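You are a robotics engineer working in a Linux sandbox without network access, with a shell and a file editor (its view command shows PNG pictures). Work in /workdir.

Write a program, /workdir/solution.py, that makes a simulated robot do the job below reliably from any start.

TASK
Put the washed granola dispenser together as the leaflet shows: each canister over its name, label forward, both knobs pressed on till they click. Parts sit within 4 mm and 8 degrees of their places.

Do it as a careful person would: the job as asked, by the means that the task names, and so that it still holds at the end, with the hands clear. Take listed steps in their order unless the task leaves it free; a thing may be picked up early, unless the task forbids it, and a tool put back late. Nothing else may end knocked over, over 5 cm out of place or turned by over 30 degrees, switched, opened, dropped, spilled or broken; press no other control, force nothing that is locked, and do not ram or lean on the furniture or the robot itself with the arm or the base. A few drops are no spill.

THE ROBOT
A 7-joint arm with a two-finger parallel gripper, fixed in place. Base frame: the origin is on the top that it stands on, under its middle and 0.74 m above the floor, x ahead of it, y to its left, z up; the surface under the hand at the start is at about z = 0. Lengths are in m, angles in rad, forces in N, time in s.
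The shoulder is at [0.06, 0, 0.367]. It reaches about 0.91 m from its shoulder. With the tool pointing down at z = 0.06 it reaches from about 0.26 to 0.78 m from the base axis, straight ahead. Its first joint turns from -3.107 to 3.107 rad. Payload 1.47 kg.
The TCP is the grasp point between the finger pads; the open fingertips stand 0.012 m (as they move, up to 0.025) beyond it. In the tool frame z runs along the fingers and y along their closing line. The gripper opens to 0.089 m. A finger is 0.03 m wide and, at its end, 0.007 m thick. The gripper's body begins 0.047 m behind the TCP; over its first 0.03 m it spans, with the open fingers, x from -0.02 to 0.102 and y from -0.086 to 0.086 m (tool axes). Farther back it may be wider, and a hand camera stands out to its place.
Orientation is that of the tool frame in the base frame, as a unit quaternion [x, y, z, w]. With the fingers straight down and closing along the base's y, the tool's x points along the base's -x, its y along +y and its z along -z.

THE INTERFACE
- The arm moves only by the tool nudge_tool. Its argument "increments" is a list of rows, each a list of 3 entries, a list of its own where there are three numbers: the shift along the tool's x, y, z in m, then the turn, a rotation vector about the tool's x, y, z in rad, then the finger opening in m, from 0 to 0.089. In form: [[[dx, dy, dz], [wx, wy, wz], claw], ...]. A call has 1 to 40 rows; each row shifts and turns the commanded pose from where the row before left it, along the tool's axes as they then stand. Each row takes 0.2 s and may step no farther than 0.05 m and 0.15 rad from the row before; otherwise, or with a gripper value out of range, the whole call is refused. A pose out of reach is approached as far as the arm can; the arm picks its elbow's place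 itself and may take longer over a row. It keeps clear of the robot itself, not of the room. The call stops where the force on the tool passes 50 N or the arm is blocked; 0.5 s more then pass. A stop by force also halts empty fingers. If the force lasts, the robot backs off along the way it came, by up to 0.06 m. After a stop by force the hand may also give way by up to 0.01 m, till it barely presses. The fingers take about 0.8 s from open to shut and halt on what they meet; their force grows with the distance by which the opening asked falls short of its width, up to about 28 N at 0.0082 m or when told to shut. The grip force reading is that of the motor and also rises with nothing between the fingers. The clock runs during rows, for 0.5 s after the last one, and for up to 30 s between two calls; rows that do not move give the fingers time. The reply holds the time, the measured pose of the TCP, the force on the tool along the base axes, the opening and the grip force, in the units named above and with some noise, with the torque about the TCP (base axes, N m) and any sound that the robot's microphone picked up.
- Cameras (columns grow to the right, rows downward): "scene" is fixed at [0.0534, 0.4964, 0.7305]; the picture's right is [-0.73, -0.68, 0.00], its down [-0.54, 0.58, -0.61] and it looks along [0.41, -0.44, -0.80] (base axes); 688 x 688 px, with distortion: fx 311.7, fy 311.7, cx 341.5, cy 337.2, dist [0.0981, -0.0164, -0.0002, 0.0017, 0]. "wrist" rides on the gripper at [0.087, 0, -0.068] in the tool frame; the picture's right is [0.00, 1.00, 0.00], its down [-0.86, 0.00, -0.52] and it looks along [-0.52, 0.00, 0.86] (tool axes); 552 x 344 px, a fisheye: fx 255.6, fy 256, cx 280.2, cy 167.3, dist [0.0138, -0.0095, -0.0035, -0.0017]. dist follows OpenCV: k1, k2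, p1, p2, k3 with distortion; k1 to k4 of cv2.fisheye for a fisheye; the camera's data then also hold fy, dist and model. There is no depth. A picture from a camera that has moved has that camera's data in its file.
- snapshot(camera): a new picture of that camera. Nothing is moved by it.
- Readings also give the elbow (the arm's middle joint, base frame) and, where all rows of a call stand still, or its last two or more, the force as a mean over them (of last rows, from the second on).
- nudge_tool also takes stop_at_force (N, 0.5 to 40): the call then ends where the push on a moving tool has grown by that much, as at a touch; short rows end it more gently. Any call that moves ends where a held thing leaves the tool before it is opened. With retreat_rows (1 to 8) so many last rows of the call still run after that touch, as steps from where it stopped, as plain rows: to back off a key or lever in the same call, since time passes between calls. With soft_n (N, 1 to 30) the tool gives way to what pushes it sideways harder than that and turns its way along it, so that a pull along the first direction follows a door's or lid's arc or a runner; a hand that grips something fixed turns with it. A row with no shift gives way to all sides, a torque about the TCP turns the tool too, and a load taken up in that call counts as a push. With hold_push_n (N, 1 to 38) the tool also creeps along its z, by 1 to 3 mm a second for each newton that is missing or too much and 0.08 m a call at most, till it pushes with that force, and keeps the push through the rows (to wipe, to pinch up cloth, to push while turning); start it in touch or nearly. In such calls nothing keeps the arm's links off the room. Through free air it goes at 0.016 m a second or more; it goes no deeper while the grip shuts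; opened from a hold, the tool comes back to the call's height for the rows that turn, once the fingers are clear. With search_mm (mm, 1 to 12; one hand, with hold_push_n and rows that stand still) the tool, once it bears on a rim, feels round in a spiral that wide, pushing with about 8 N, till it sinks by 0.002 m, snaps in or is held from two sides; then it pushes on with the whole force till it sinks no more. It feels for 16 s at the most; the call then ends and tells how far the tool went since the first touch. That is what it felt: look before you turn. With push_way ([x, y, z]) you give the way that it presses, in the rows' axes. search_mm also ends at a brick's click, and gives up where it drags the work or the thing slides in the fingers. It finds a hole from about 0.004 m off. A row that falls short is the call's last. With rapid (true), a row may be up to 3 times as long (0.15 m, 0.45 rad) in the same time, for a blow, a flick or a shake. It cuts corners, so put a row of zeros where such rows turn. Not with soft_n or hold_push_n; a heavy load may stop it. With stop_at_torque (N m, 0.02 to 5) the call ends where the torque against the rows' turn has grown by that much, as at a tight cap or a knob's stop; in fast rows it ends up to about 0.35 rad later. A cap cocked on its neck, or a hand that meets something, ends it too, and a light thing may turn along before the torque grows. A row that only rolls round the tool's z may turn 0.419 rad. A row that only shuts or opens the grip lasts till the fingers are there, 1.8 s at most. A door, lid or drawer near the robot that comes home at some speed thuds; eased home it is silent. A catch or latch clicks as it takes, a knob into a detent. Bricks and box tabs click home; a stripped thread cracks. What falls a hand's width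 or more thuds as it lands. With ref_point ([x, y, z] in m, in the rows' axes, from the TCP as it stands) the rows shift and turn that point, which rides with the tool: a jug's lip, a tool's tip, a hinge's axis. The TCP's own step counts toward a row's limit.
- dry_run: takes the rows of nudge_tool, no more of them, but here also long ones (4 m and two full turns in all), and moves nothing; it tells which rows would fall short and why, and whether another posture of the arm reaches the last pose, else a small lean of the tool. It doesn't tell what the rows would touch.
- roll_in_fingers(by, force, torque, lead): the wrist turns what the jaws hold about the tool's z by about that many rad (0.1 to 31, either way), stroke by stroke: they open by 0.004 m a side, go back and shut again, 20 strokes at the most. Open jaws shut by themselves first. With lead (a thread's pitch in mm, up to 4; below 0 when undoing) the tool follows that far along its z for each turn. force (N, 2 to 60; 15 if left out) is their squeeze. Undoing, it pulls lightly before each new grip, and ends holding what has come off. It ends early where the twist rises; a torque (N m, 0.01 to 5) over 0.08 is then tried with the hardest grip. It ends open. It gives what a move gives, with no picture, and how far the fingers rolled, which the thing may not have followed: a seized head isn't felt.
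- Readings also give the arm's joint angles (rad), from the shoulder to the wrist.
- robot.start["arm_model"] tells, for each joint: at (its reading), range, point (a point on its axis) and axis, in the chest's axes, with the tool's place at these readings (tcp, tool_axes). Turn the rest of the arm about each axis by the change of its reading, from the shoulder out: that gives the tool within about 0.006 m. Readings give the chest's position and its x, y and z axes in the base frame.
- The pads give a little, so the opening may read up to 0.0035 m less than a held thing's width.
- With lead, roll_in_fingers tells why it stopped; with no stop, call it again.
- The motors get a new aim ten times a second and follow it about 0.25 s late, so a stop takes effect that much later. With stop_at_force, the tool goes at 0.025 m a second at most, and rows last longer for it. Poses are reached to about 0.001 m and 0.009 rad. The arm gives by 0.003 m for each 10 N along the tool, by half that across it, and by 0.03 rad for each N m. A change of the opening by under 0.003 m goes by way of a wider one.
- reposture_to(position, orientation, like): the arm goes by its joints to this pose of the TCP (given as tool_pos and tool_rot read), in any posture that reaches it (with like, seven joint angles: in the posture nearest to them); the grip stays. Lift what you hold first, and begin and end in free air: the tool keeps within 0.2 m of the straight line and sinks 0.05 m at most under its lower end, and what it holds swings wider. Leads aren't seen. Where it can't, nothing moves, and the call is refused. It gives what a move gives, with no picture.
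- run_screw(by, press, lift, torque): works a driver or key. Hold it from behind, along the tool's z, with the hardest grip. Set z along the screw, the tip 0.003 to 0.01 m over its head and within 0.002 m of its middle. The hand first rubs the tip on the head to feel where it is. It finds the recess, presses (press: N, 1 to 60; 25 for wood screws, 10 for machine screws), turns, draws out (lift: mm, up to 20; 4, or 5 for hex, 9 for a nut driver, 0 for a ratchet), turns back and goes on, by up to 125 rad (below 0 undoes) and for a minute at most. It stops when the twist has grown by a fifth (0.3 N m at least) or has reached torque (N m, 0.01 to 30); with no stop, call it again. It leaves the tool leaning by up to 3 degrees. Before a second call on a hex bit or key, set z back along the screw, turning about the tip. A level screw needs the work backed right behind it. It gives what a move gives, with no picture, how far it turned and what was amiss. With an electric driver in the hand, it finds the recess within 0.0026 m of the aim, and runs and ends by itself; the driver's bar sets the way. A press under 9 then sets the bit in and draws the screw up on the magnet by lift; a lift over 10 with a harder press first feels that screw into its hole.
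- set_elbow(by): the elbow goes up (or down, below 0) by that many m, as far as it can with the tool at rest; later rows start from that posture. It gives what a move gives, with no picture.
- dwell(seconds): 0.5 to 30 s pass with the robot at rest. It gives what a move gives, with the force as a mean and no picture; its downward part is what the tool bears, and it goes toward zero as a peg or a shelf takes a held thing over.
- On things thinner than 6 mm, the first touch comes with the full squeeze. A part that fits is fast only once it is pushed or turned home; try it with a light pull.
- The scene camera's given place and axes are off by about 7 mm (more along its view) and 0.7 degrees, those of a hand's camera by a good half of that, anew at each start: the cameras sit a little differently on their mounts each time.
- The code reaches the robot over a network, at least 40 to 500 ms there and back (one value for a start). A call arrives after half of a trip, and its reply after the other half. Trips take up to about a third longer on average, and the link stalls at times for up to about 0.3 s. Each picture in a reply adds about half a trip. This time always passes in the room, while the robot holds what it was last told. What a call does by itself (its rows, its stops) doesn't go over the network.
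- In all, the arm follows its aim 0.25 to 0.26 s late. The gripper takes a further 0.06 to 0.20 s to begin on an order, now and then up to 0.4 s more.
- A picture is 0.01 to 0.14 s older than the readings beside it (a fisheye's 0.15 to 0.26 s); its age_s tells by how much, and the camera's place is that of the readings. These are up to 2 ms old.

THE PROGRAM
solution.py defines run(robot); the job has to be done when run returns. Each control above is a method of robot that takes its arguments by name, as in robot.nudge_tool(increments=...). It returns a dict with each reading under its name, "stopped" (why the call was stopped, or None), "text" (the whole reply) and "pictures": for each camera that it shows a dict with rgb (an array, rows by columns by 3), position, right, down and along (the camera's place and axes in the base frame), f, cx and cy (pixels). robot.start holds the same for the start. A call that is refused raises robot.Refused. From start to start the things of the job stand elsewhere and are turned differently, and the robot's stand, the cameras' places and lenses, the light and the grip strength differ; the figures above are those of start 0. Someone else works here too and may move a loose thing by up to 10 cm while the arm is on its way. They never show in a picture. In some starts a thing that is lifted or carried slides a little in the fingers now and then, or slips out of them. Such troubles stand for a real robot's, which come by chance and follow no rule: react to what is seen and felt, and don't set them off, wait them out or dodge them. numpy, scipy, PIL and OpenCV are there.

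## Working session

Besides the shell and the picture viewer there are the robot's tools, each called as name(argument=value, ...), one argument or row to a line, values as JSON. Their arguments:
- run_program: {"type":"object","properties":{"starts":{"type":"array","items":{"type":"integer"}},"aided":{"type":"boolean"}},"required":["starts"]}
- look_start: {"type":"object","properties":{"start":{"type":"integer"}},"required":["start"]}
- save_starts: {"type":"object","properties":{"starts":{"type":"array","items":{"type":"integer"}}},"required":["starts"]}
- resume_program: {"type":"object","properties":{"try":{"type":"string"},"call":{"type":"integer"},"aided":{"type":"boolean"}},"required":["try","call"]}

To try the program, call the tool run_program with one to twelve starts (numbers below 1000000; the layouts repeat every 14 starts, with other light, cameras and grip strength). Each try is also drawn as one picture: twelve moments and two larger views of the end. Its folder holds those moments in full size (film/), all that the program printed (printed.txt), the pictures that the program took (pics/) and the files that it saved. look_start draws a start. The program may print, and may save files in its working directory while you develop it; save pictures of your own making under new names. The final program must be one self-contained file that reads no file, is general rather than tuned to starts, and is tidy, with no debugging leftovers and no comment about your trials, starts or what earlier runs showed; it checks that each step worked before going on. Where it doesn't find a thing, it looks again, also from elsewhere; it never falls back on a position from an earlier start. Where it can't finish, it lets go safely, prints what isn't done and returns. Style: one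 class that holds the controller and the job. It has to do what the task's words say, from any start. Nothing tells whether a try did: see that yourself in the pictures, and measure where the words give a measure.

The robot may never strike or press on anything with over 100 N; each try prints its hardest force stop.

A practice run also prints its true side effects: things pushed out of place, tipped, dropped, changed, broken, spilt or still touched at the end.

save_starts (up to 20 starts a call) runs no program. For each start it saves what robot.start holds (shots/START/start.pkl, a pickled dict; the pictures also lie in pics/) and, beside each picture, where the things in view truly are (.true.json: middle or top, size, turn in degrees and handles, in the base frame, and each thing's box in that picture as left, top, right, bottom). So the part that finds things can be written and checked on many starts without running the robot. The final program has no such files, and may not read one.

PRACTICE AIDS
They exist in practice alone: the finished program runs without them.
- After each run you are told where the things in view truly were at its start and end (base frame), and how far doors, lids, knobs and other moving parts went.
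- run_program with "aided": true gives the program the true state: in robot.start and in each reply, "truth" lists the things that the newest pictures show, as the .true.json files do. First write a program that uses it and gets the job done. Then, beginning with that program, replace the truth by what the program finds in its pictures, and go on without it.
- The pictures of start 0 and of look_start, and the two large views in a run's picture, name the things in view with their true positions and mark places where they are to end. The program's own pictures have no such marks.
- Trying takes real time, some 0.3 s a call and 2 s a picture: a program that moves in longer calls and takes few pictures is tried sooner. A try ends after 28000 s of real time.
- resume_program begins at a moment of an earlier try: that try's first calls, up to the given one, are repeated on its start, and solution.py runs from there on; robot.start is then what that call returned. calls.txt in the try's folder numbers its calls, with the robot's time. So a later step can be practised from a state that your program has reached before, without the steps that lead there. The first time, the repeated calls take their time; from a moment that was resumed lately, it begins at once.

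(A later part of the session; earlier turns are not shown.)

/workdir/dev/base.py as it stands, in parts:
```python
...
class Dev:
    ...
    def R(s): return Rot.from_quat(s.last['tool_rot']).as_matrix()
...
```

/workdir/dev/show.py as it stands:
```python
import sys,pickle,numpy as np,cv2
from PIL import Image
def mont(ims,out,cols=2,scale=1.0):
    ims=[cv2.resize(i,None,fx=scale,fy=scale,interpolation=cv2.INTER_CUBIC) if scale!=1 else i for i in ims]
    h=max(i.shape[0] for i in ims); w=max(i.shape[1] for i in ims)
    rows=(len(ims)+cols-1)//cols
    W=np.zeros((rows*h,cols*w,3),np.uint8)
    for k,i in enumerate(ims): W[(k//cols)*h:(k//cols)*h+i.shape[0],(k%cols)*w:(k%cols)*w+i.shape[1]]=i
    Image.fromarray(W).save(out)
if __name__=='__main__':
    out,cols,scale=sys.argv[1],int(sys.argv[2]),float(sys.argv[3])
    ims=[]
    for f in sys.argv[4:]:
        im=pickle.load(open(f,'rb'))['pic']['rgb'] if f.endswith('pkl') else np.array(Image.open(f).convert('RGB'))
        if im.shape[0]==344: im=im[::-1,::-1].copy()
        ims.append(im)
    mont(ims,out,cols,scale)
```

View /workdir/v/a.png

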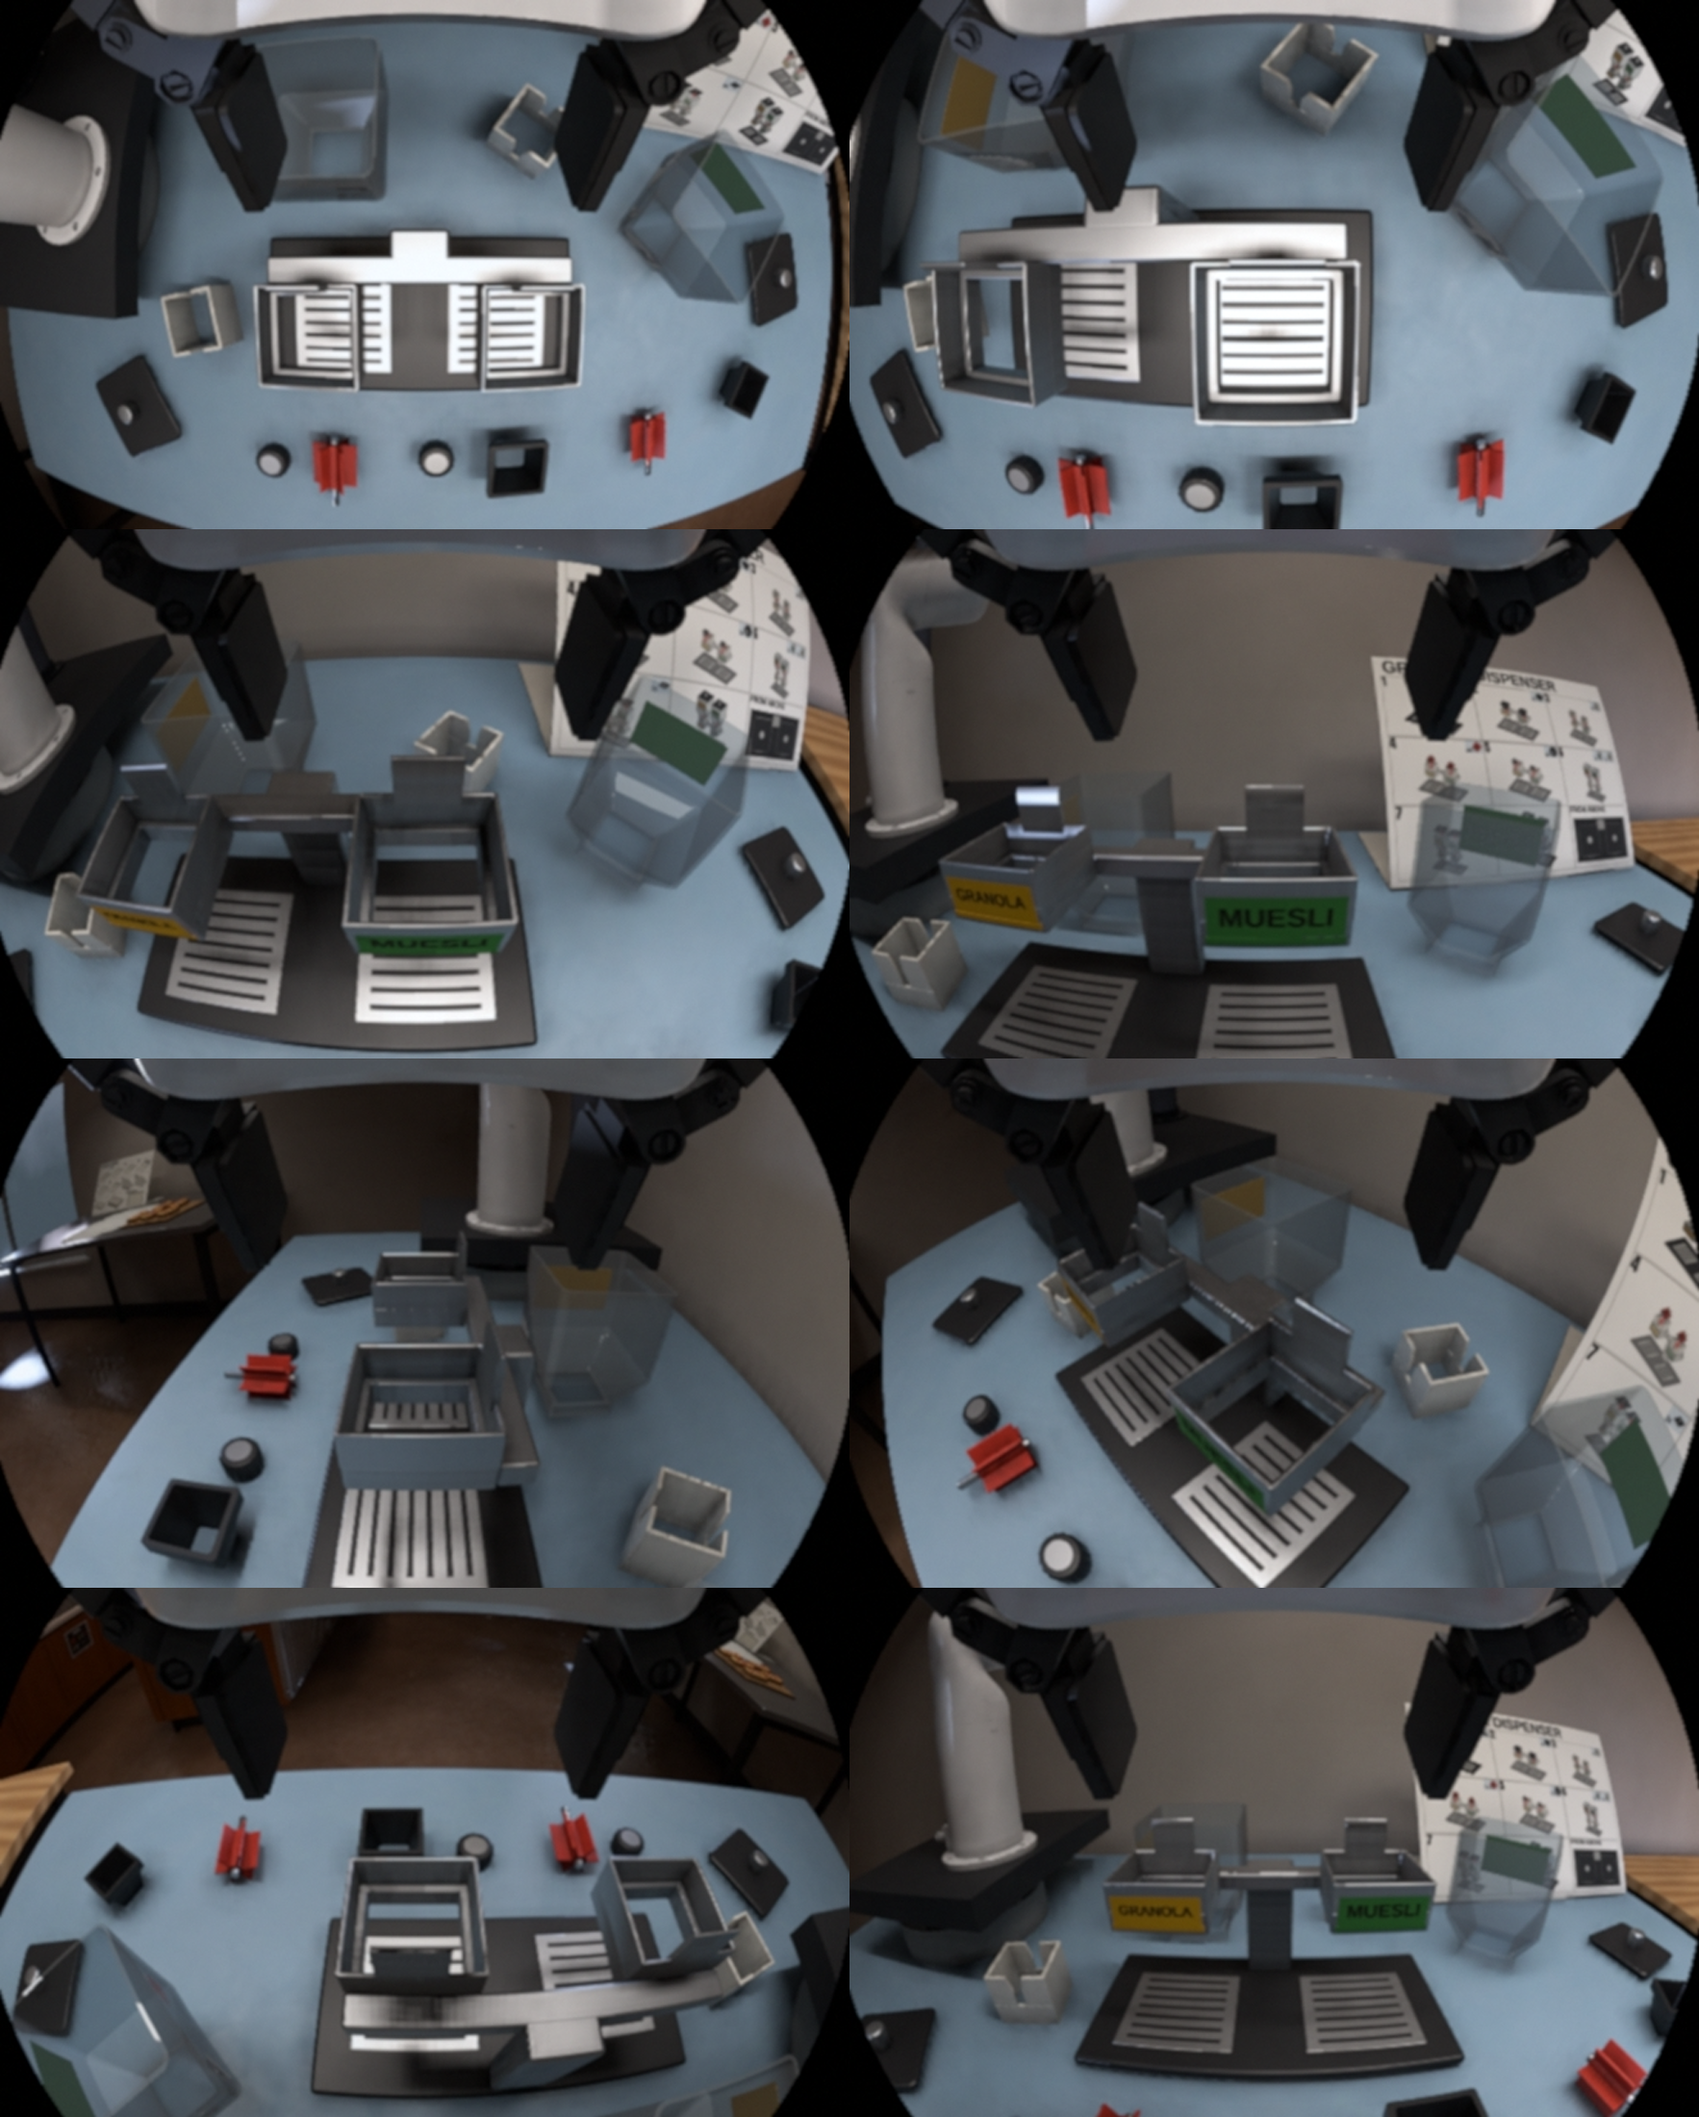

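```bash
cd /workdir; cat > dev/cam.py <<'EOF'
import numpy as np,cv2,pickle
def project(pic,P):
    P=np.asarray(P,float); R=np.array([pic['right'],pic['down'],pic['along']])
    c=(P-pic['position'])@R.T; k=pic['dist']
    if pic['model']=='fisheye':
        r=np.hypot(c[...,0],c[...,1])+1e-12; th=np.arctan2(r,c[...,2]); t2=th*th
        s=th*(1+t2*(k[0]+t2*(k[1]+t2*(k[2]+t2*k[3]))))/r
        x,y=c[...,0]*s,c[...,1]*s
    else:
        a,b=c[...,0]/c[...,2],c[...,1]/c[...,2]; r2=a*a+b*b; g=1+r2*(k[0]+r2*(k[1]+r2*k[4]))
        x=a*g+2*k[2]*a*b+k[3]*(r2+2*a*a); y=b*g+k[2]*(r2+2*b*b)+2*k[3]*a*b
    return np.stack([pic['f']*x+pic['cx'],pic['fy']*y+pic['cy']],-1)
def crop(pic,P,size=0.1,out=440):
    uv=project(pic,P); d=np.linalg.norm(np.asarray(P)-pic['position']); h=size/2/d*pic['f']
    s=out/(2*h)
    sg=-1 if pic['model']=='fisheye' else 1
    M=np.array([[sg*s,0,out/2-sg*s*uv[0]],[0,sg*s,out/2-sg*s*uv[1]]])
    return cv2.warpAffine(pic['rgb'],M,(out,out),flags=cv2.INTER_CUBIC),M
def load(f): return pickle.load(open(f,'rb'))['pic']
EOF
cat > dev/t.py <<'EOF'
import sys; sys.path.insert(0,'dev')
from cam import *; from show import mont
D='runs/005_start4/'
ims=[]
for n,t,s in (('sp',[0.494,-0.277,0.02],0.1),('wh',[0.649,-0.277,0.02],0.1),('kn',[0.416,-0.274,0.011],0.07),('ho',[0.504,0.042,0.025],0.11)):
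    for i in range(3):
        im=crop(load(D+n+str(i)+'.pkl'),t,s,400)[0]
        ims.append((255*(im/255.)**0.7).astype(np.uint8))
mont(ims,'v/a.png',4)
EOF
python3 dev/t.py; python3 dev/show.py v/b.png 3 1.1 runs/005_start4/ca[0-2].pkl
```

```text
(no output)
```

View /workdir/v/a.png

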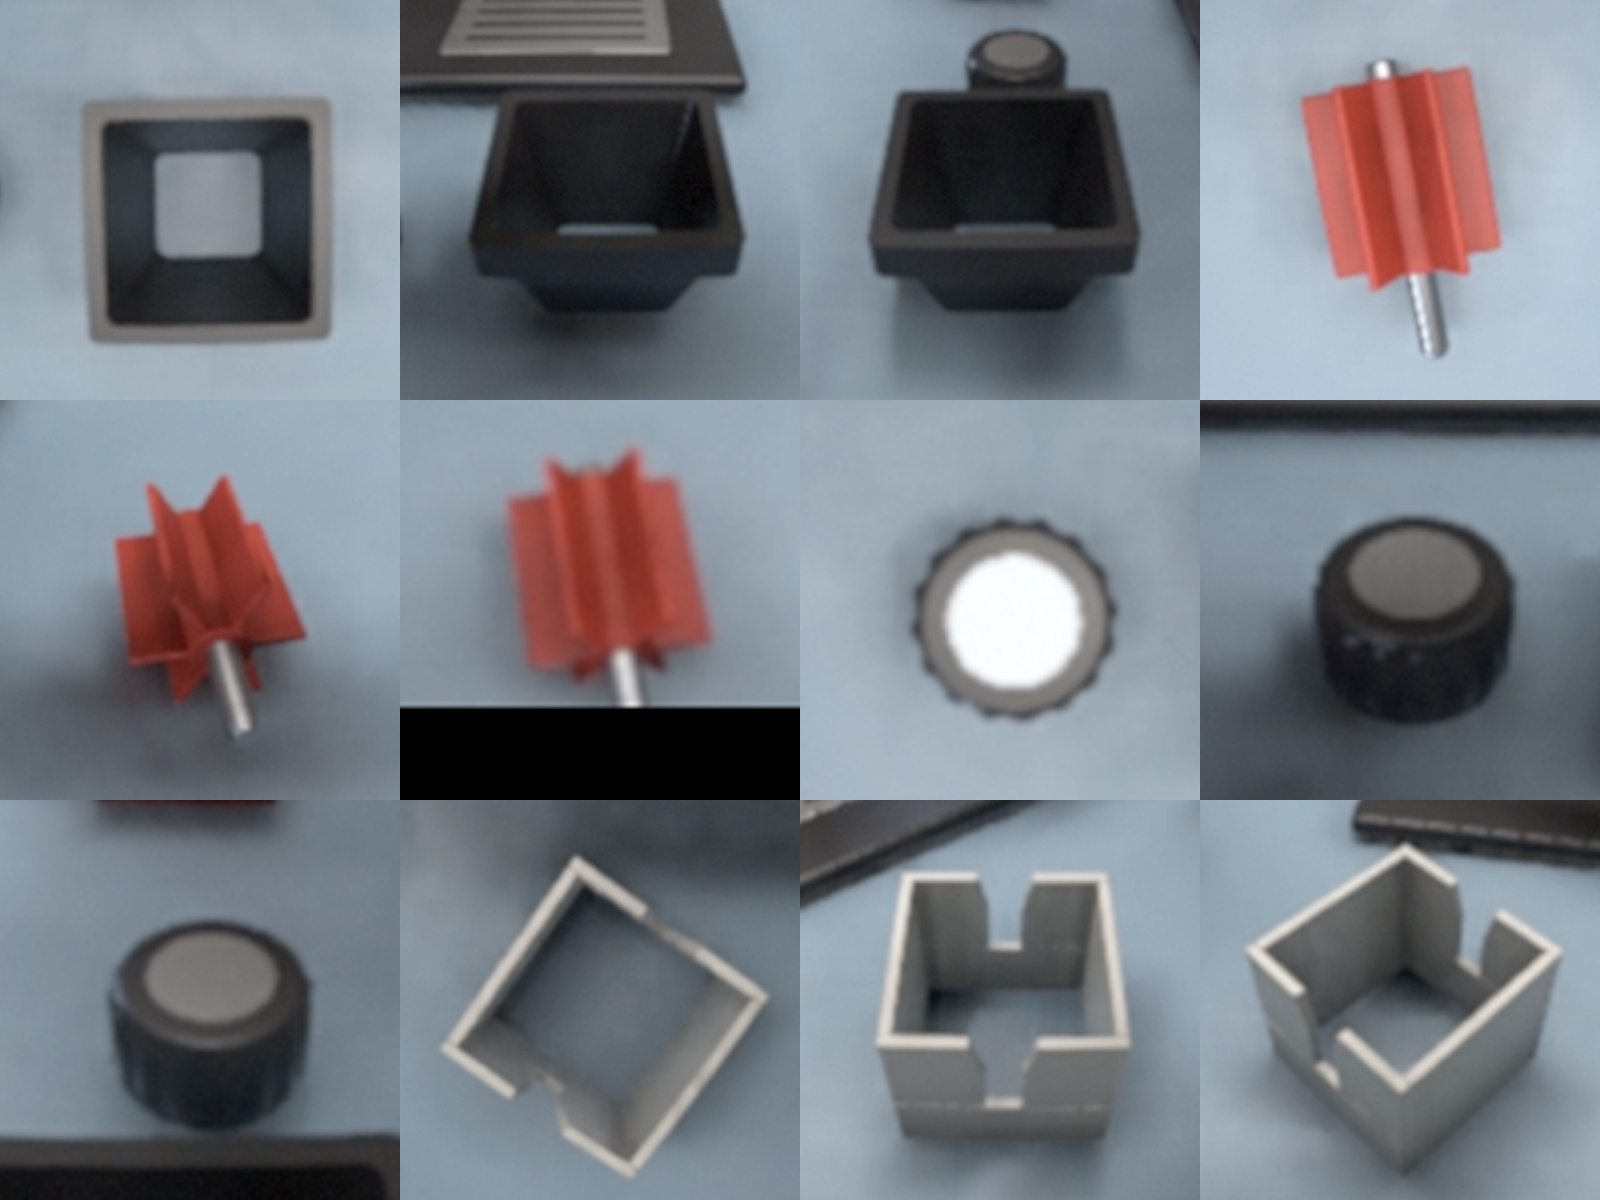

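View /workdir/v/b.png

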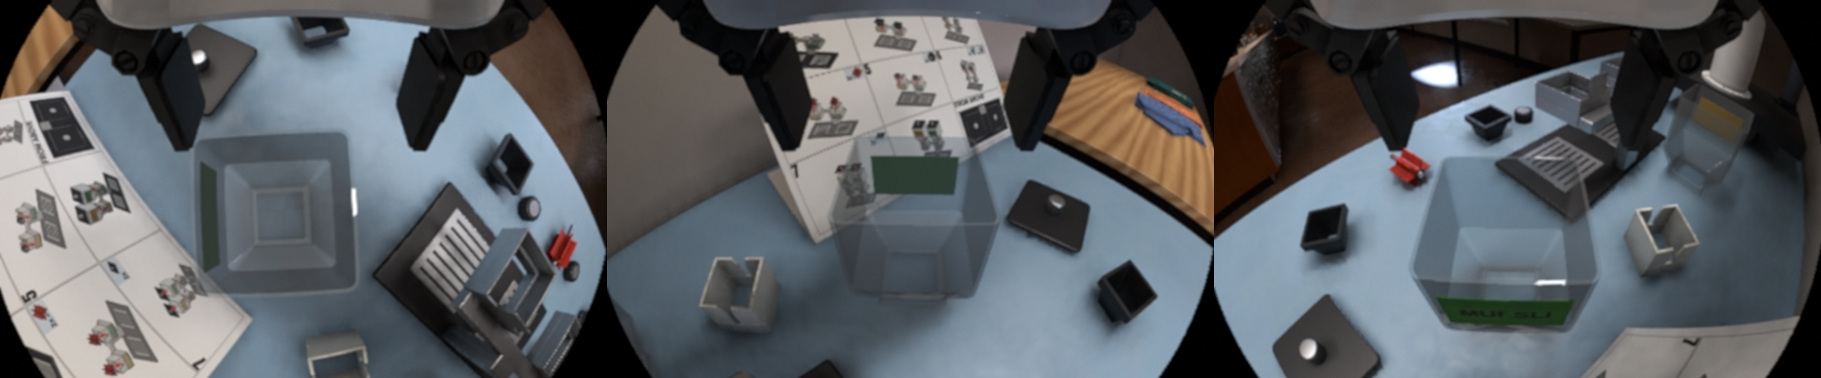

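```bash
cd /workdir; cat > dev/fit.py <<'EOF'
import numpy as np,cv2,pickle
from scipy.spatial.transform import Rotation as Rot
from scipy.optimize import least_squares
from scipy.ndimage import map_coordinates, gaussian_filter1d
from cam import project,crop,load
def corrected(pic,he):
    R=np.array([pic['right'],pic['down'],pic['along']]).T
    q=dict(pic); q['position']=np.array(pic['position'])+R@he[:3]
    R=R@Rot.from_rotvec(he[3:6]).as_matrix(); q['right'],q['down'],q['along']=R.T
    if len(he)>6: q['f']=pic['f']*(1+he[6]); q['fy']=pic['fy']*(1+he[6])
    return q
def plane(pic,o,ex,ey,w,h,res=0.00025):
    xs=np.arange(-w/2,w/2,res); ys=np.arange(h/2,-h/2,-res)
    P=np.array(o)+xs[None,:,None]*np.array(ex)+ys[:,None,None]*np.array(ey)
    uv=project(pic,P).astype(np.float32)
    return cv2.remap(pic['rgb'],uv[...,0],uv[...,1],cv2.INTER_CUBIC),xs,ys
def grid(im,xs,ys,step=0.01,gam=0.7,x0=0,y0=0):
    im=(255*(im/255.)**gam).astype(np.uint8); ov=im.copy(); xs=xs+x0; ys=ys+y0
    for k in range(int(np.ceil(xs[0]/step)),int(xs[-1]//step)+1):
        c=int(round((k*step-xs[0])/(xs[1]-xs[0]))); cv2.line(ov,(c,0),(c,len(ys)),(255,255,0),1)
        cv2.putText(im,str(int(round(k*step*1000))),(c+1,10),0,0.35,(255,0,255),1);cv2.putText(ov,str(int(round(k*step*1000))),(c+1,10),0,0.35,(255,0,255),1)
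    for k in range(int(np.ceil(ys[-1]/step)),int(ys[0]//step)+1):
        c=int(round((k*step-ys[0])/(ys[1]-ys[0]))); cv2.line(ov,(0,c),(len(xs),c),(255,255,0),1)
        cv2.putText(im,str(int(round(k*step*1000))),(0,c-1),0,0.35,(255,0,255),1);cv2.putText(ov,str(int(round(k*step*1000))),(0,c-1),0,0.35,(255,0,255),1)
    return cv2.addWeighted(im,0.75,ov,0.25,0)
def unproject(pic,uv):
    uv=np.asarray(uv,float); x=(uv[...,0]-pic['cx'])/pic['f']; y=(uv[...,1]-pic['cy'])/pic['fy']; k=pic['dist']
    rd=np.hypot(x,y)+1e-12; th=rd.copy()
    for i in range(10):
        t2=th*th; th=rd/(1+t2*(k[0]+t2*(k[1]+t2*(k[2]+t2*k[3]))))
    d=np.stack([x/rd*np.sin(th),y/rd*np.sin(th),np.cos(th)],-1)
    return d@np.array([pic['right'],pic['down'],pic['along']])
EOF
cat > dev/t.py <<'EOF'
import sys; sys.path.insert(0,'dev')
from fit import *; from show import mont
D='runs/005_start4/'
names=['s%d'%i for i in range(8)]+[n+str(i) for n in ('sp','kn','wh','ho') for i in range(3)]
pics=[load(D+n+'.pkl') for n in names]
# blob matching: silver knob caps and such are few, so use SIFT with epipolar gating
sift=cv2.SIFT_create(contrastThreshold=0.01)
F=[]
for p in pics:
    g=cv2.cvtColor(p['rgb'],cv2.COLOR_RGB2GRAY); m=np.full(g.shape,255,np.uint8); m[200:]=0
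    m[200:300,200:360]=255
    k,d=sift.detectAndCompute(g,m); F.append((np.array([x.pt for x in k])-0.25,d))
M=[]
for i in range(len(pics)):
  for j in range(i):
    ms=cv2.BFMatcher().knnMatch(F[i][1],F[j][1],k=2)
    for a,b in ms:
        if a.distance<0.7*b.distance: M.append((i,j,*F[i][0][a.queryIdx],*F[j][0][a.trainIdx]))
M=np.array(M); print(len(M))
def res(he):
    Q=[corrected(p,he) for p in pics]; I,J=M[:,0].astype(int),M[:,1].astype(int)
    a=np.zeros((len(M),3));b=a.copy()
    for k,q in enumerate(Q):
        a[I==k]=unproject(q,M[I==k,2:4]); b[J==k]=unproject(q,M[J==k,4:6])
    C=np.array([q['position'] for q in Q]); t=C[I]-C[J]; t/=np.linalg.norm(t,axis=1)[:,None]
    n=np.cross(a,t); m=np.cross(b,t)
    return 255*np.sum(n*b,1)/np.sqrt((n*n).sum(1)+(m*m).sum(1))
r=res(np.zeros(7)); M=M[np.abs(r)<8]; print(len(M),np.median(np.abs(res(np.zeros(7)))))
for n in (6,7):
    s=least_squares(res,np.zeros(n),loss='cauchy',f_scale=0.5,x_scale=0.003); print(np.round(s.x*1000,2),np.median(np.abs(s.fun)))
    if n==6: np.save('dev/he4.npy',s.x)
EOF
python3 dev/t.py
```

```text
2376
823 1.0280027159968175
[ 0.42  3.12 -4.36 -2.8   5.97  1.33] 0.5117174366293739
[ 0.39  3.21 -5.03 -2.67  5.91  1.31  2.  ] 0.5130780177603165
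```

```bash
cd /workdir; cat > dev/t.py <<'EOF'
import sys; sys.path.insert(0,'dev')
from fit import *; from show import mont
D='runs/005_start4/'; he=np.load('dev/he4.npy')
L=lambda n:corrected(load(D+n+'.pkl'),he)
S=np.array([0.4,-0.129,0])
ims=[]
X,Y,Z=np.eye(3)
ims.append(grid(*plane(L('s0'),S+[0,0,0.012],X,Y,0.32,0.17,0.0004)))
ims.append(grid(*plane(L('s7'),S+[0,0,0.012],X,Y,0.32,0.17,0.0004)))
ims.append(grid(*plane(L('s0'),S+[0,0,0.135],X,Y,0.32,0.17,0.0004)))
ims.append(grid(*plane(L('s2'),S+[0,0,0.135],X,Y,0.32,0.17,0.0004)))
ims.append(grid(*plane(L('s3'),S+[0,-0.035,0.1],X,Z,0.32,0.17,0.0004),y0=0.1))
ims.append(grid(*plane(L('s4'),S+[0.1,0,0.1],Y,Z,0.32,0.17,0.0004),y0=0.1))
mont(ims,'v/a.png',2)
EOF
python3 dev/t.py
```

```text
(no output)
```

View /workdir/v/a.png

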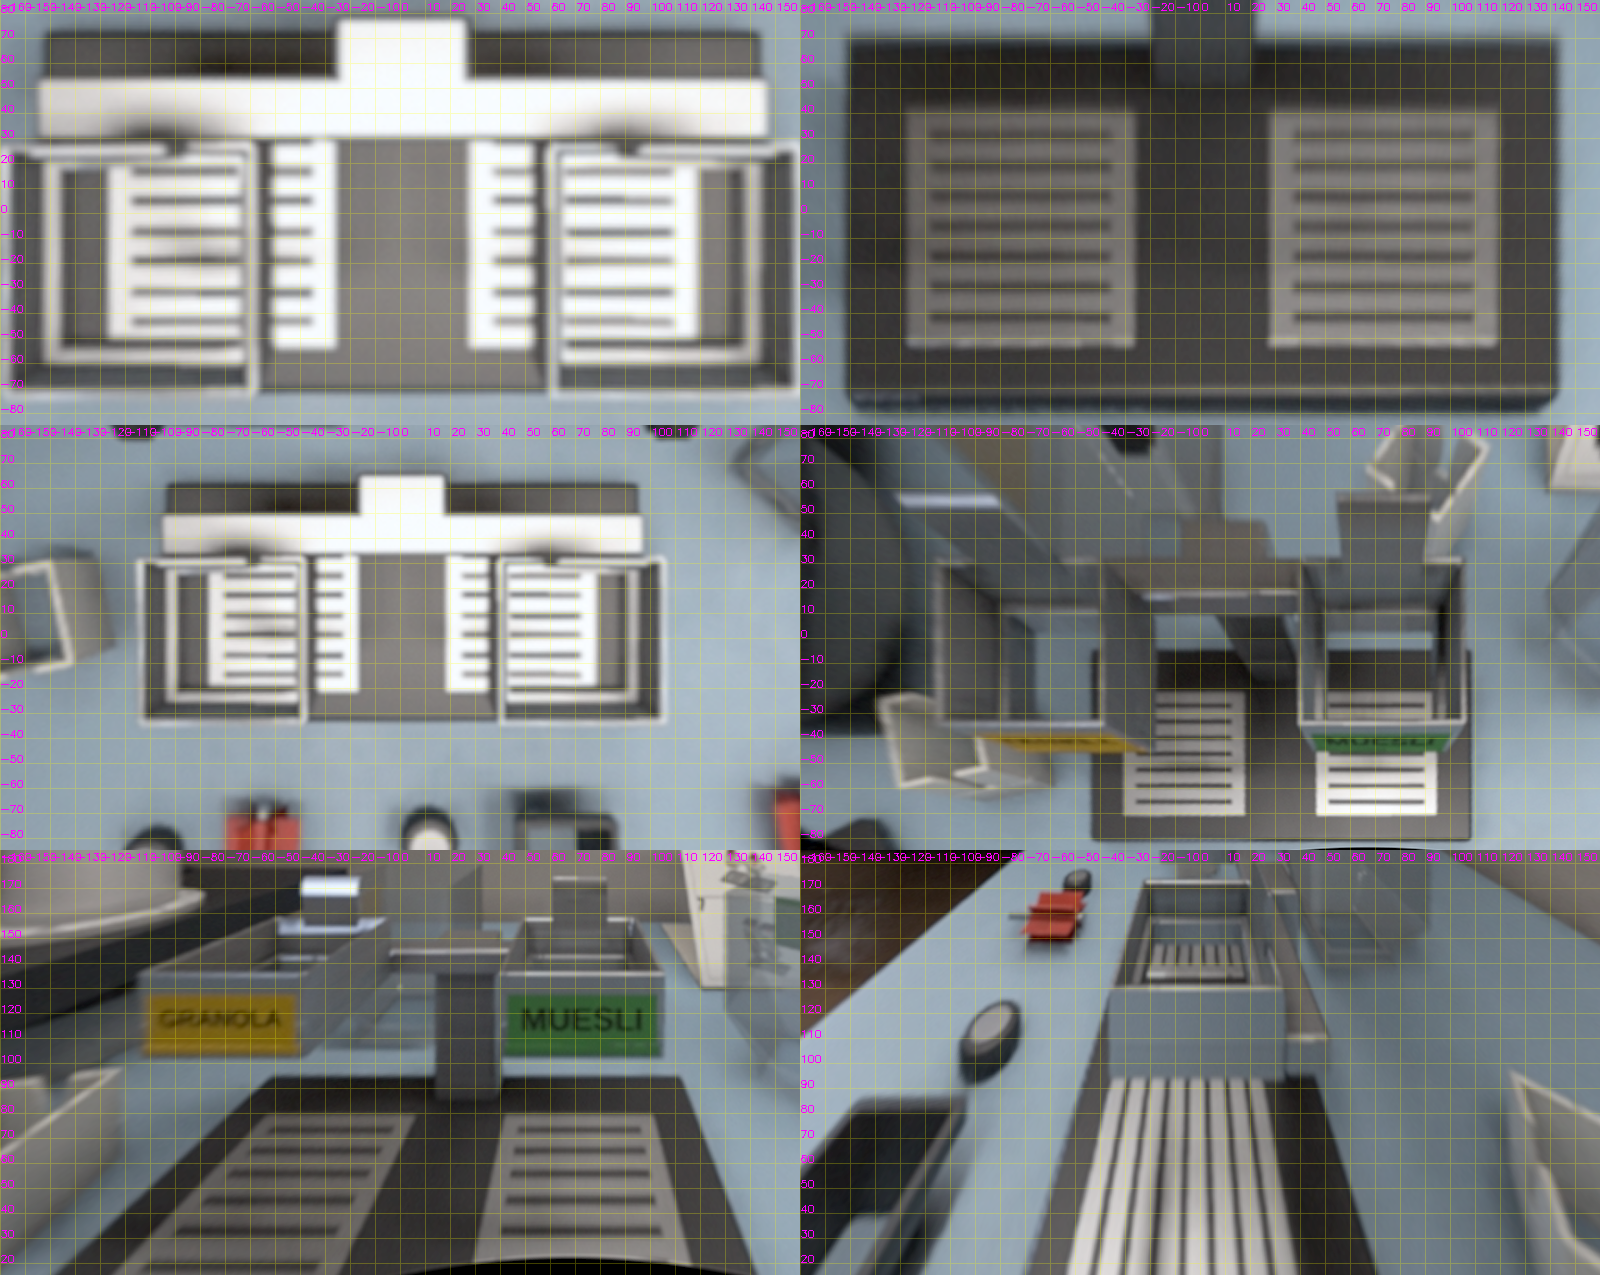

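```bash
cd /workdir; cat >> dev/fit.py <<'EOF'
def seg(a,b,kind='step',step=4.):
    a,b=np.array(a,float),np.array(b,float); return (a,b,kind)
def rect(x0,x1,y0,y1,z,kind='step',cut=1.5):
    return [seg([x0+cut,y0,z],[x1-cut,y0,z],kind),seg([x1,y0+cut,z],[x1,y1-cut,z],kind),seg([x1-cut,y1,z],[x0+cut,y1,z],kind),seg([x0,y1-cut,z],[x0,y0+cut,z],kind)]
def vrect(x0,x1,y,z0,z1,kind='step',cut=1.5):
    return [seg([x0+cut,y,z0],[x1-cut,y,z0],kind),seg([x1,y,z0+cut],[x1,y,z1-cut],kind),seg([x1-cut,y,z1],[x0+cut,y,z1],kind),seg([x0,y,z1-cut],[x0,y,z0+cut],kind)]
def box(x0,x1,y0,y1,z0,z1): return np.array([[x0,y0,z0],[x1,y1,z1]],float)
def hidden(P,c,boxes,eps=0.6):
    d=c-P; L=np.linalg.norm(d,axis=1); d=d/L[:,None]; h=np.zeros(len(P),bool)
    for b in boxes:
        t0=(b[0]+0.05-P)/d; t1=(b[1]-0.05-P)/d
        a=np.minimum(t0,t1).max(1); e=np.maximum(t0,t1).min(1)
        h|=(e>np.maximum(a,0)+0.02)&(e>eps)
    return h
def rz(a): return Rot.from_euler('z',a).as_matrix()
def handmask():
    m=np.ones((344,552),np.uint8)
    for poly in ([(150,344),(205,305),(165,205),(150,200),(140,235),(120,270),(60,290),(20,344)],):
        pass
    m[:]=1; m[316:]=0
    cv2.fillPoly(m,[np.array([(130,344),(205,316),(190,290),(182,235),(168,200),(148,200),(125,265),(95,275),(40,330),(40,344)])+[10,0]],0)
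    cv2.fillPoly(m,[np.array([(400,344),(370,316),(368,235),(385,200),(405,200),(430,265),(460,275),(520,330),(520,344)])],0)
    yy,xx=np.mgrid[:344,:552]; m[np.hypot(xx-280,yy-167)>268]=0
    return cv2.erode(m,np.ones((7,7),np.uint8))>0
HM=handmask()
def feat(pic,gamma):
    return ((pic['rgb']/255.)**gamma).astype(np.float32)
def measure(img,uv,n,kind,rng):
    s=np.arange(-rng-3,rng+3.01,0.25); t=np.stack([-n[:,1],n[:,0]],1)
    pr=0
    for o in (-1,0,1):
        g=(uv[:,None]+s[None,:,None]*n[:,None]+o*t[:,None]).astype(np.float32)
        pr=pr+cv2.remap(img,g[...,0],g[...,1],cv2.INTER_CUBIC)/3
    d1=np.linalg.norm(gaussian_filter1d(pr,2.5,axis=1,order=1),axis=2)*4
    d2=gaussian_filter1d(pr.mean(2),4,axis=1,order=2)*16*1.7
    r=np.where((kind=='step')[:,None],d1,np.where((kind=='bright')[:,None],-d2,d2))
    pk=np.zeros_like(r,bool); pk[:,1:-1]=(r[:,1:-1]>r[:,:-2])&(r[:,1:-1]>=r[:,2:]); pk&=np.abs(s)<=rng
    sc=np.where(pk,r*np.exp(-0.5*(s/(0.7*rng))**2),0); k=np.clip(sc.argmax(1),1,len(s)-2); i=np.arange(len(k))
    a,b,c=r[i,k-1],r[i,k],r[i,k+1]
    off=s[k]+0.25*0.5*(a-c)/np.minimum(a-2*b+c,-1e-9)
    return off,sc[i,k]/(pr.mean((1,2))+0.02)
class Problem:
    """objs: list of (model fn, prefix, [pic indices]); params in a dict (mm, deg)"""
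    def __init__(s,pics,objs,par,gamma=1.0):
        s.pics,s.objs,s.par=pics,objs,dict(par); s.img=[feat(p,gamma) for p in pics]; s.cnt={}
    def world(s,par,oi):
        fn,pre,_=s.objs[oi]; E,B=fn(par)
        if oi not in s.cnt: s.cnt[oi]=[max(1,int(np.linalg.norm(b-a)/3)) for a,b,k in E]
        P=np.concatenate([a+(b-a)*((np.arange(n)+.5)/n)[:,None] for (a,b,k),n in zip(E,s.cnt[oi])])
        T=np.concatenate([np.tile((b-a)/np.linalg.norm(b-a),(n,1)) for (a,b,k),n in zip(E,s.cnt[oi])])
        K=np.concatenate([[k]*n for (a,b,k),n in zip(E,s.cnt[oi])])
        R=rz(np.radians(par[pre+'a'])); o=np.array([par[pre+'x'],par[pre+'y'],par.get('z0',0)])
        return P,T,K,B,R,o
    def he(s,par): return np.array([par.get('h%d'%i,0) for i in range(7)])/1000
    def run(s,free,rngs=(5,3,2,1.5,1.5),prior={}):
        for rng in rngs:
            obs=[]; Q=[corrected(p,s.he(s.par)) for p in s.pics]
            for oi,(fn,pre,ids) in enumerate(s.objs):
                P,T,K,B,R,o=s.world(s.par,oi)
                for k in ids:
                    q=Q[k]; c=R.T@(q['position']*1000-o)
                    uv=project(q,(P@R.T+o)/1000); t=project(q,((P+T*.5)@R.T+o)/1000)-uv; t/=np.linalg.norm(t,axis=1)[:,None]; n=np.stack([-t[:,1],t[:,0]],1)
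                    ok=~hidden(P,c,B)&(uv[:,0]>5)&(uv[:,0]<546)&(uv[:,1]>5)&(uv[:,1]<338)
                    ok[ok]=HM[uv[ok,1].astype(int),uv[ok,0].astype(int)]
                    i=np.flatnonzero(ok)
                    if not len(i): continue
                    off,st=measure(s.img[k],uv[i],n[i],K[i],rng); g=st>0.025
                    obs.append((oi,k,i[g],uv[i][g]+n[i][g]*off[g,None],n[i][g],np.minimum(st[g]/0.15,1)**.5))
            def res(x,w=True):
                par=dict(s.par); par.update(zip(free,x)); Q=[corrected(p,s.he(par)) for p in s.pics]
                W=[s.world(par,oi) for oi in range(len(s.objs))]
                out=[((project(Q[k],(W[oi][0][i]@W[oi][4].T+W[oi][5])/1000)-m)*n).sum(1)*(wt if w else 1) for oi,k,i,m,n,wt in obs]
                return np.concatenate(out+[(x-x0)*0.05])
            x0=np.array([s.par.get(f,0.) for f in free],float)
            sol=least_squares(res,x0,loss='cauchy',f_scale=0.3 if rng<3 else 1,max_nfev=12,diff_step=None)
            s.par.update(zip(free,sol.x)); s.obs=obs
        print('n',len(sol.fun),'med',round(np.median(np.abs(res(sol.x,False))),3),' '.join('%s=%.2f'%(f,s.par[f]) for f in free))
    def draw(s,k,centre,size,out=600):
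        q=corrected(s.pics[k],s.he(s.par)); im,M=crop(q,centre,size,out); im=(255*(im/255.)**0.7).astype(np.uint8)
        for oi,kk,i,m,n,wt in s.obs:
            if kk!=k: continue
            P,T,K,B,R,o=s.world(s.par,oi); ok=~hidden(P,R.T@(q['position']*1000-o),B)
            for u in project(q,(P[ok]@R.T+o)/1000)@M[:,:2].T+M[:,2]: cv2.circle(im,tuple(np.round(u*4).astype(int)),5,(255,0,255),-1,cv2.LINE_AA,2)
        return im
EOF
cat > dev/models.py <<'EOF'
from fit import *
PAR=dict(bw=145,bd=73,bh=12,gx=72.5,gw=45,gy0=-53,gy1=40,gz=13,sy=-42,sp=12,cx=72.5,cy=-1,co=32,ct=135,cb=100,lw=30,l0=103,l1=127,ly=-35,zl=110,li=26,tw=15,tz=159,ty=32,
 so=29,st=38,sf=28,si=24,sb=15,sbi=13,ho=27.5,ht=50,hb=29,slz=24,slw=4.5,slt=8)
def stand(p):
    g=type('g',(),p); E=[];B=[box(-g.bw,g.bw,-g.bd,g.bd,0,g.bh),box(-17,17,35,66,0,122),box(-98,98,33,52,108,122)]
    E+=rect(-g.bw,g.bw,-g.bd,g.bd,g.bh,cut=6)+rect(-g.bw,g.bw,-g.bd,g.bd,0,cut=6)
    for s in (-1,1):
        x=s*g.gx; E+=rect(x-g.gw,x+g.gw,g.gy0,g.gy1,g.gz)
        E+=[seg([x-30,g.sy+k*g.sp,g.gz],[x+30,g.sy+k*g.sp,g.gz],'dark') for k in range(7)]
        x=s*g.cx; y=g.cy; o=g.co
        E+=rect(x-o,x+o,y-o,y+o,g.ct,'bright')[:2]+rect(x-o,x+o,y-o,y+o,g.ct,'bright')[3:]
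        E+=rect(x-o-1,x+o+1,y-o-1,y+o+1,g.cb)
        E+=rect(x-g.li,x+g.li,y-g.li,y+g.li,g.zl)
        E+=vrect(x-g.lw,x+g.lw,g.ly,g.l0,g.l1)
        E+=vrect(x-g.tw,x+g.tw,g.ty,g.ct,g.tz)[1:]
        for d in (-1,1):
            B+=[box(x+d*o-1,x+d*o+1,y-o,y+o,g.cb,g.ct),box(x-o,x+o,y+d*o-1,y+d*o+1,g.cb,g.ct)]
            B+=[box(*sorted([x+d*o,x+d*g.li]),y-o,y+o,g.cb,g.zl),box(x-o,x+o,*sorted([y+d*o,y+d*g.li]),g.cb,g.zl)]
        B+=[box(x-g.tw,x+g.tw,g.ty,g.ty+2,g.ct,g.tz)]
    return E,B
def spout(p):
    g=type('g',(),p)
    E=rect(-g.so,g.so,-g.so,g.so,g.st,cut=3)+rect(-g.so,g.so,-g.so,g.so,g.sf,cut=3)+rect(-g.si,g.si,-g.si,g.si,g.st,cut=3)+rect(-g.sbi,g.sbi,-g.sbi,g.sbi,0,cut=3)+rect(-g.sb,g.sb,-g.sb,g.sb,0,cut=3)
    B=[]
    for z0,z1,i,o in [(g.sf,g.st,g.si,g.so)]+[(g.sf*k/6,g.sf*(k+1)/6,g.sbi+(g.si-g.sbi)*(k+1)/6,g.sb+(g.si-g.sbi)*k/6+0.3) for k in range(6)]:
        for d in (-1,1): B+=[box(*sorted([d*i,d*o]),-o,o,z0,z1),box(-o,o,*sorted([d*i,d*o]),z0,z1)]
    return E,B
def housing(p):
    g=type('g',(),p); o=g.ho; E=rect(-g.hb,g.hb,-g.hb,g.hb,0);B=[]
    for d in (-1,1):
        E+=[seg([d*o,-o+2,g.ht],[d*o,o-2,g.ht],'bright')]
        B+=[box(d*o-1.5,d*o+1.5,-o-1.5,o+1.5,0,g.ht),box(-o,o,d*o-1.5,d*o+1.5,0,g.slz)]
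        E+=[seg([-3,d*o,g.slz],[3,d*o,g.slz],'bright')]
        for e in (-1,1):
            E+=[seg([e*10,d*o,g.ht],[e*25,d*o,g.ht],'bright'),seg([e*g.hb,d*g.hb,3],[e*g.hb,d*g.hb,47]),seg([e*g.slw,d*o,g.slz+2],[e*g.slw,d*o,g.slz+11])]
            B+=[box(*sorted([e*g.slw,e*o]),d*o-1.5,d*o+1.5,0,g.slz+13),box(*sorted([e*8,e*o]),d*o-1.5,d*o+1.5,0,g.ht)]
    return E,B
EOF
cat > dev/t.py <<'EOF'
import sys; sys.path.insert(0,'dev')
from models import *; from show import mont
D='runs/005_start4/'
names=['s%d'%i for i in range(8)]+[n+str(i) for n in ('sp','kn','ho') for i in range(3)]
pics=[load(D+n+'.pkl') for n in names]
he=np.load('dev/he4.npy')*1000
for gam in (1.0,2.2):
  par=dict(PAR,Sx=400,Sy=-129,Sa=0,Px=494,Py=-277,Pa=1,Hx=504,Hy=42,Ha=-35,**{'h%d'%i:he[i] for i in range(6)})
  pr=Problem(pics,[(stand,'S',range(8)),(spout,'P',[0,8,9,10,11,12,13]),(housing,'H',[14,15,16,2,5])],par,gam)
  pose='Sx Sy Sa Px Py Pa Hx Hy Ha h0 h1 h2 h3 h4 h5'.split()
  pr.run(pose,(6,4,3))
  pr.run(pose+list(PAR),(3,2,1.5,1.5))
  if gam==1: 
    pickle.dump(pr.par,open('dev/par4.pkl','wb'))
    mont([pr.draw(k,[0.472,-0.129,0.12],0.13,500) for k in (1,2,3,4,5,6)],'v/a.png',3)
EOF
time python3 dev/t.py
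```

```text
n 8772 med 0.448 Sx=400.35 Sy=-129.95 Sa=-0.07 Px=494.39 Py=-277.68 Pa=0.50 Hx=504.53 Hy=41.71 Ha=-35.47 h0=0.21 h1=2.76 h2=-4.53 h3=-3.82 h4=7.37 h5=2.08
n 8667 med 0.168 Sx=400.72 Sy=-128.97 Sa=0.04 Px=494.32 Py=-277.53 Pa=0.61 Hx=504.51 Hy=41.65 Ha=-35.27 h0=0.29 h1=3.12 h2=-3.92 h3=-2.28 h4=6.64 h5=0.93 bw=144.29 bd=72.90 bh=10.06 gx=71.86 gw=45.21 gy0=-53.74 gy1=38.74 gz=13.61 sy=-43.27 sp=11.99 cx=71.92 cy=-1.72 co=32.46 ct=135.16 cb=101.96 lw=29.81 l0=102.18 l1=127.39 ly=-35.33 zl=114.33 li=25.99 tw=16.18 tz=160.17 ty=30.27 so=28.86 st=38.18 sf=28.48 si=24.30 sb=14.97 sbi=14.98 ho=27.38 ht=50.21 hb=28.77 slz=21.25 slw=4.52 slt=8.00
n 8803 med 0.5 Sx=400.44 Sy=-129.75 Sa=-0.12 Px=494.33 Py=-277.71 Pa=0.41 Hx=504.57 Hy=41.69 Ha=-35.56 h0=0.26 h1=2.67 h2=-4.22 h3=-4.13 h4=6.74 h5=2.85
n 8664 med 0.164 Sx=400.76 Sy=-128.84 Sa=0.03 Px=494.34 Py=-277.56 Pa=0.58 Hx=504.54 Hy=41.55 Ha=-35.36 h0=0.31 h1=3.12 h2=-3.85 h3=-2.20 h4=6.46 h5=1.08 bw=144.55 bd=73.29 bh=10.64 gx=71.84 gw=44.66 gy0=-53.33 gy1=37.92 gz=13.58 sy=-43.43 sp=11.99 cx=71.90 cy=-1.93 co=32.48 ct=135.16 cb=101.73 lw=30.13 l0=101.62 l1=127.58 ly=-35.29 zl=114.35 li=26.22 tw=16.44 tz=160.02 ty=30.24 so=29.01 st=38.35 sf=28.35 si=24.56 sb=14.53 sbi=14.52 ho=27.48 ht=50.19 hb=28.93 slz=21.43 slw=4.35 slt=8.00
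real	0m38.328s
user	0m40.871s
sys	0m7.068s
```

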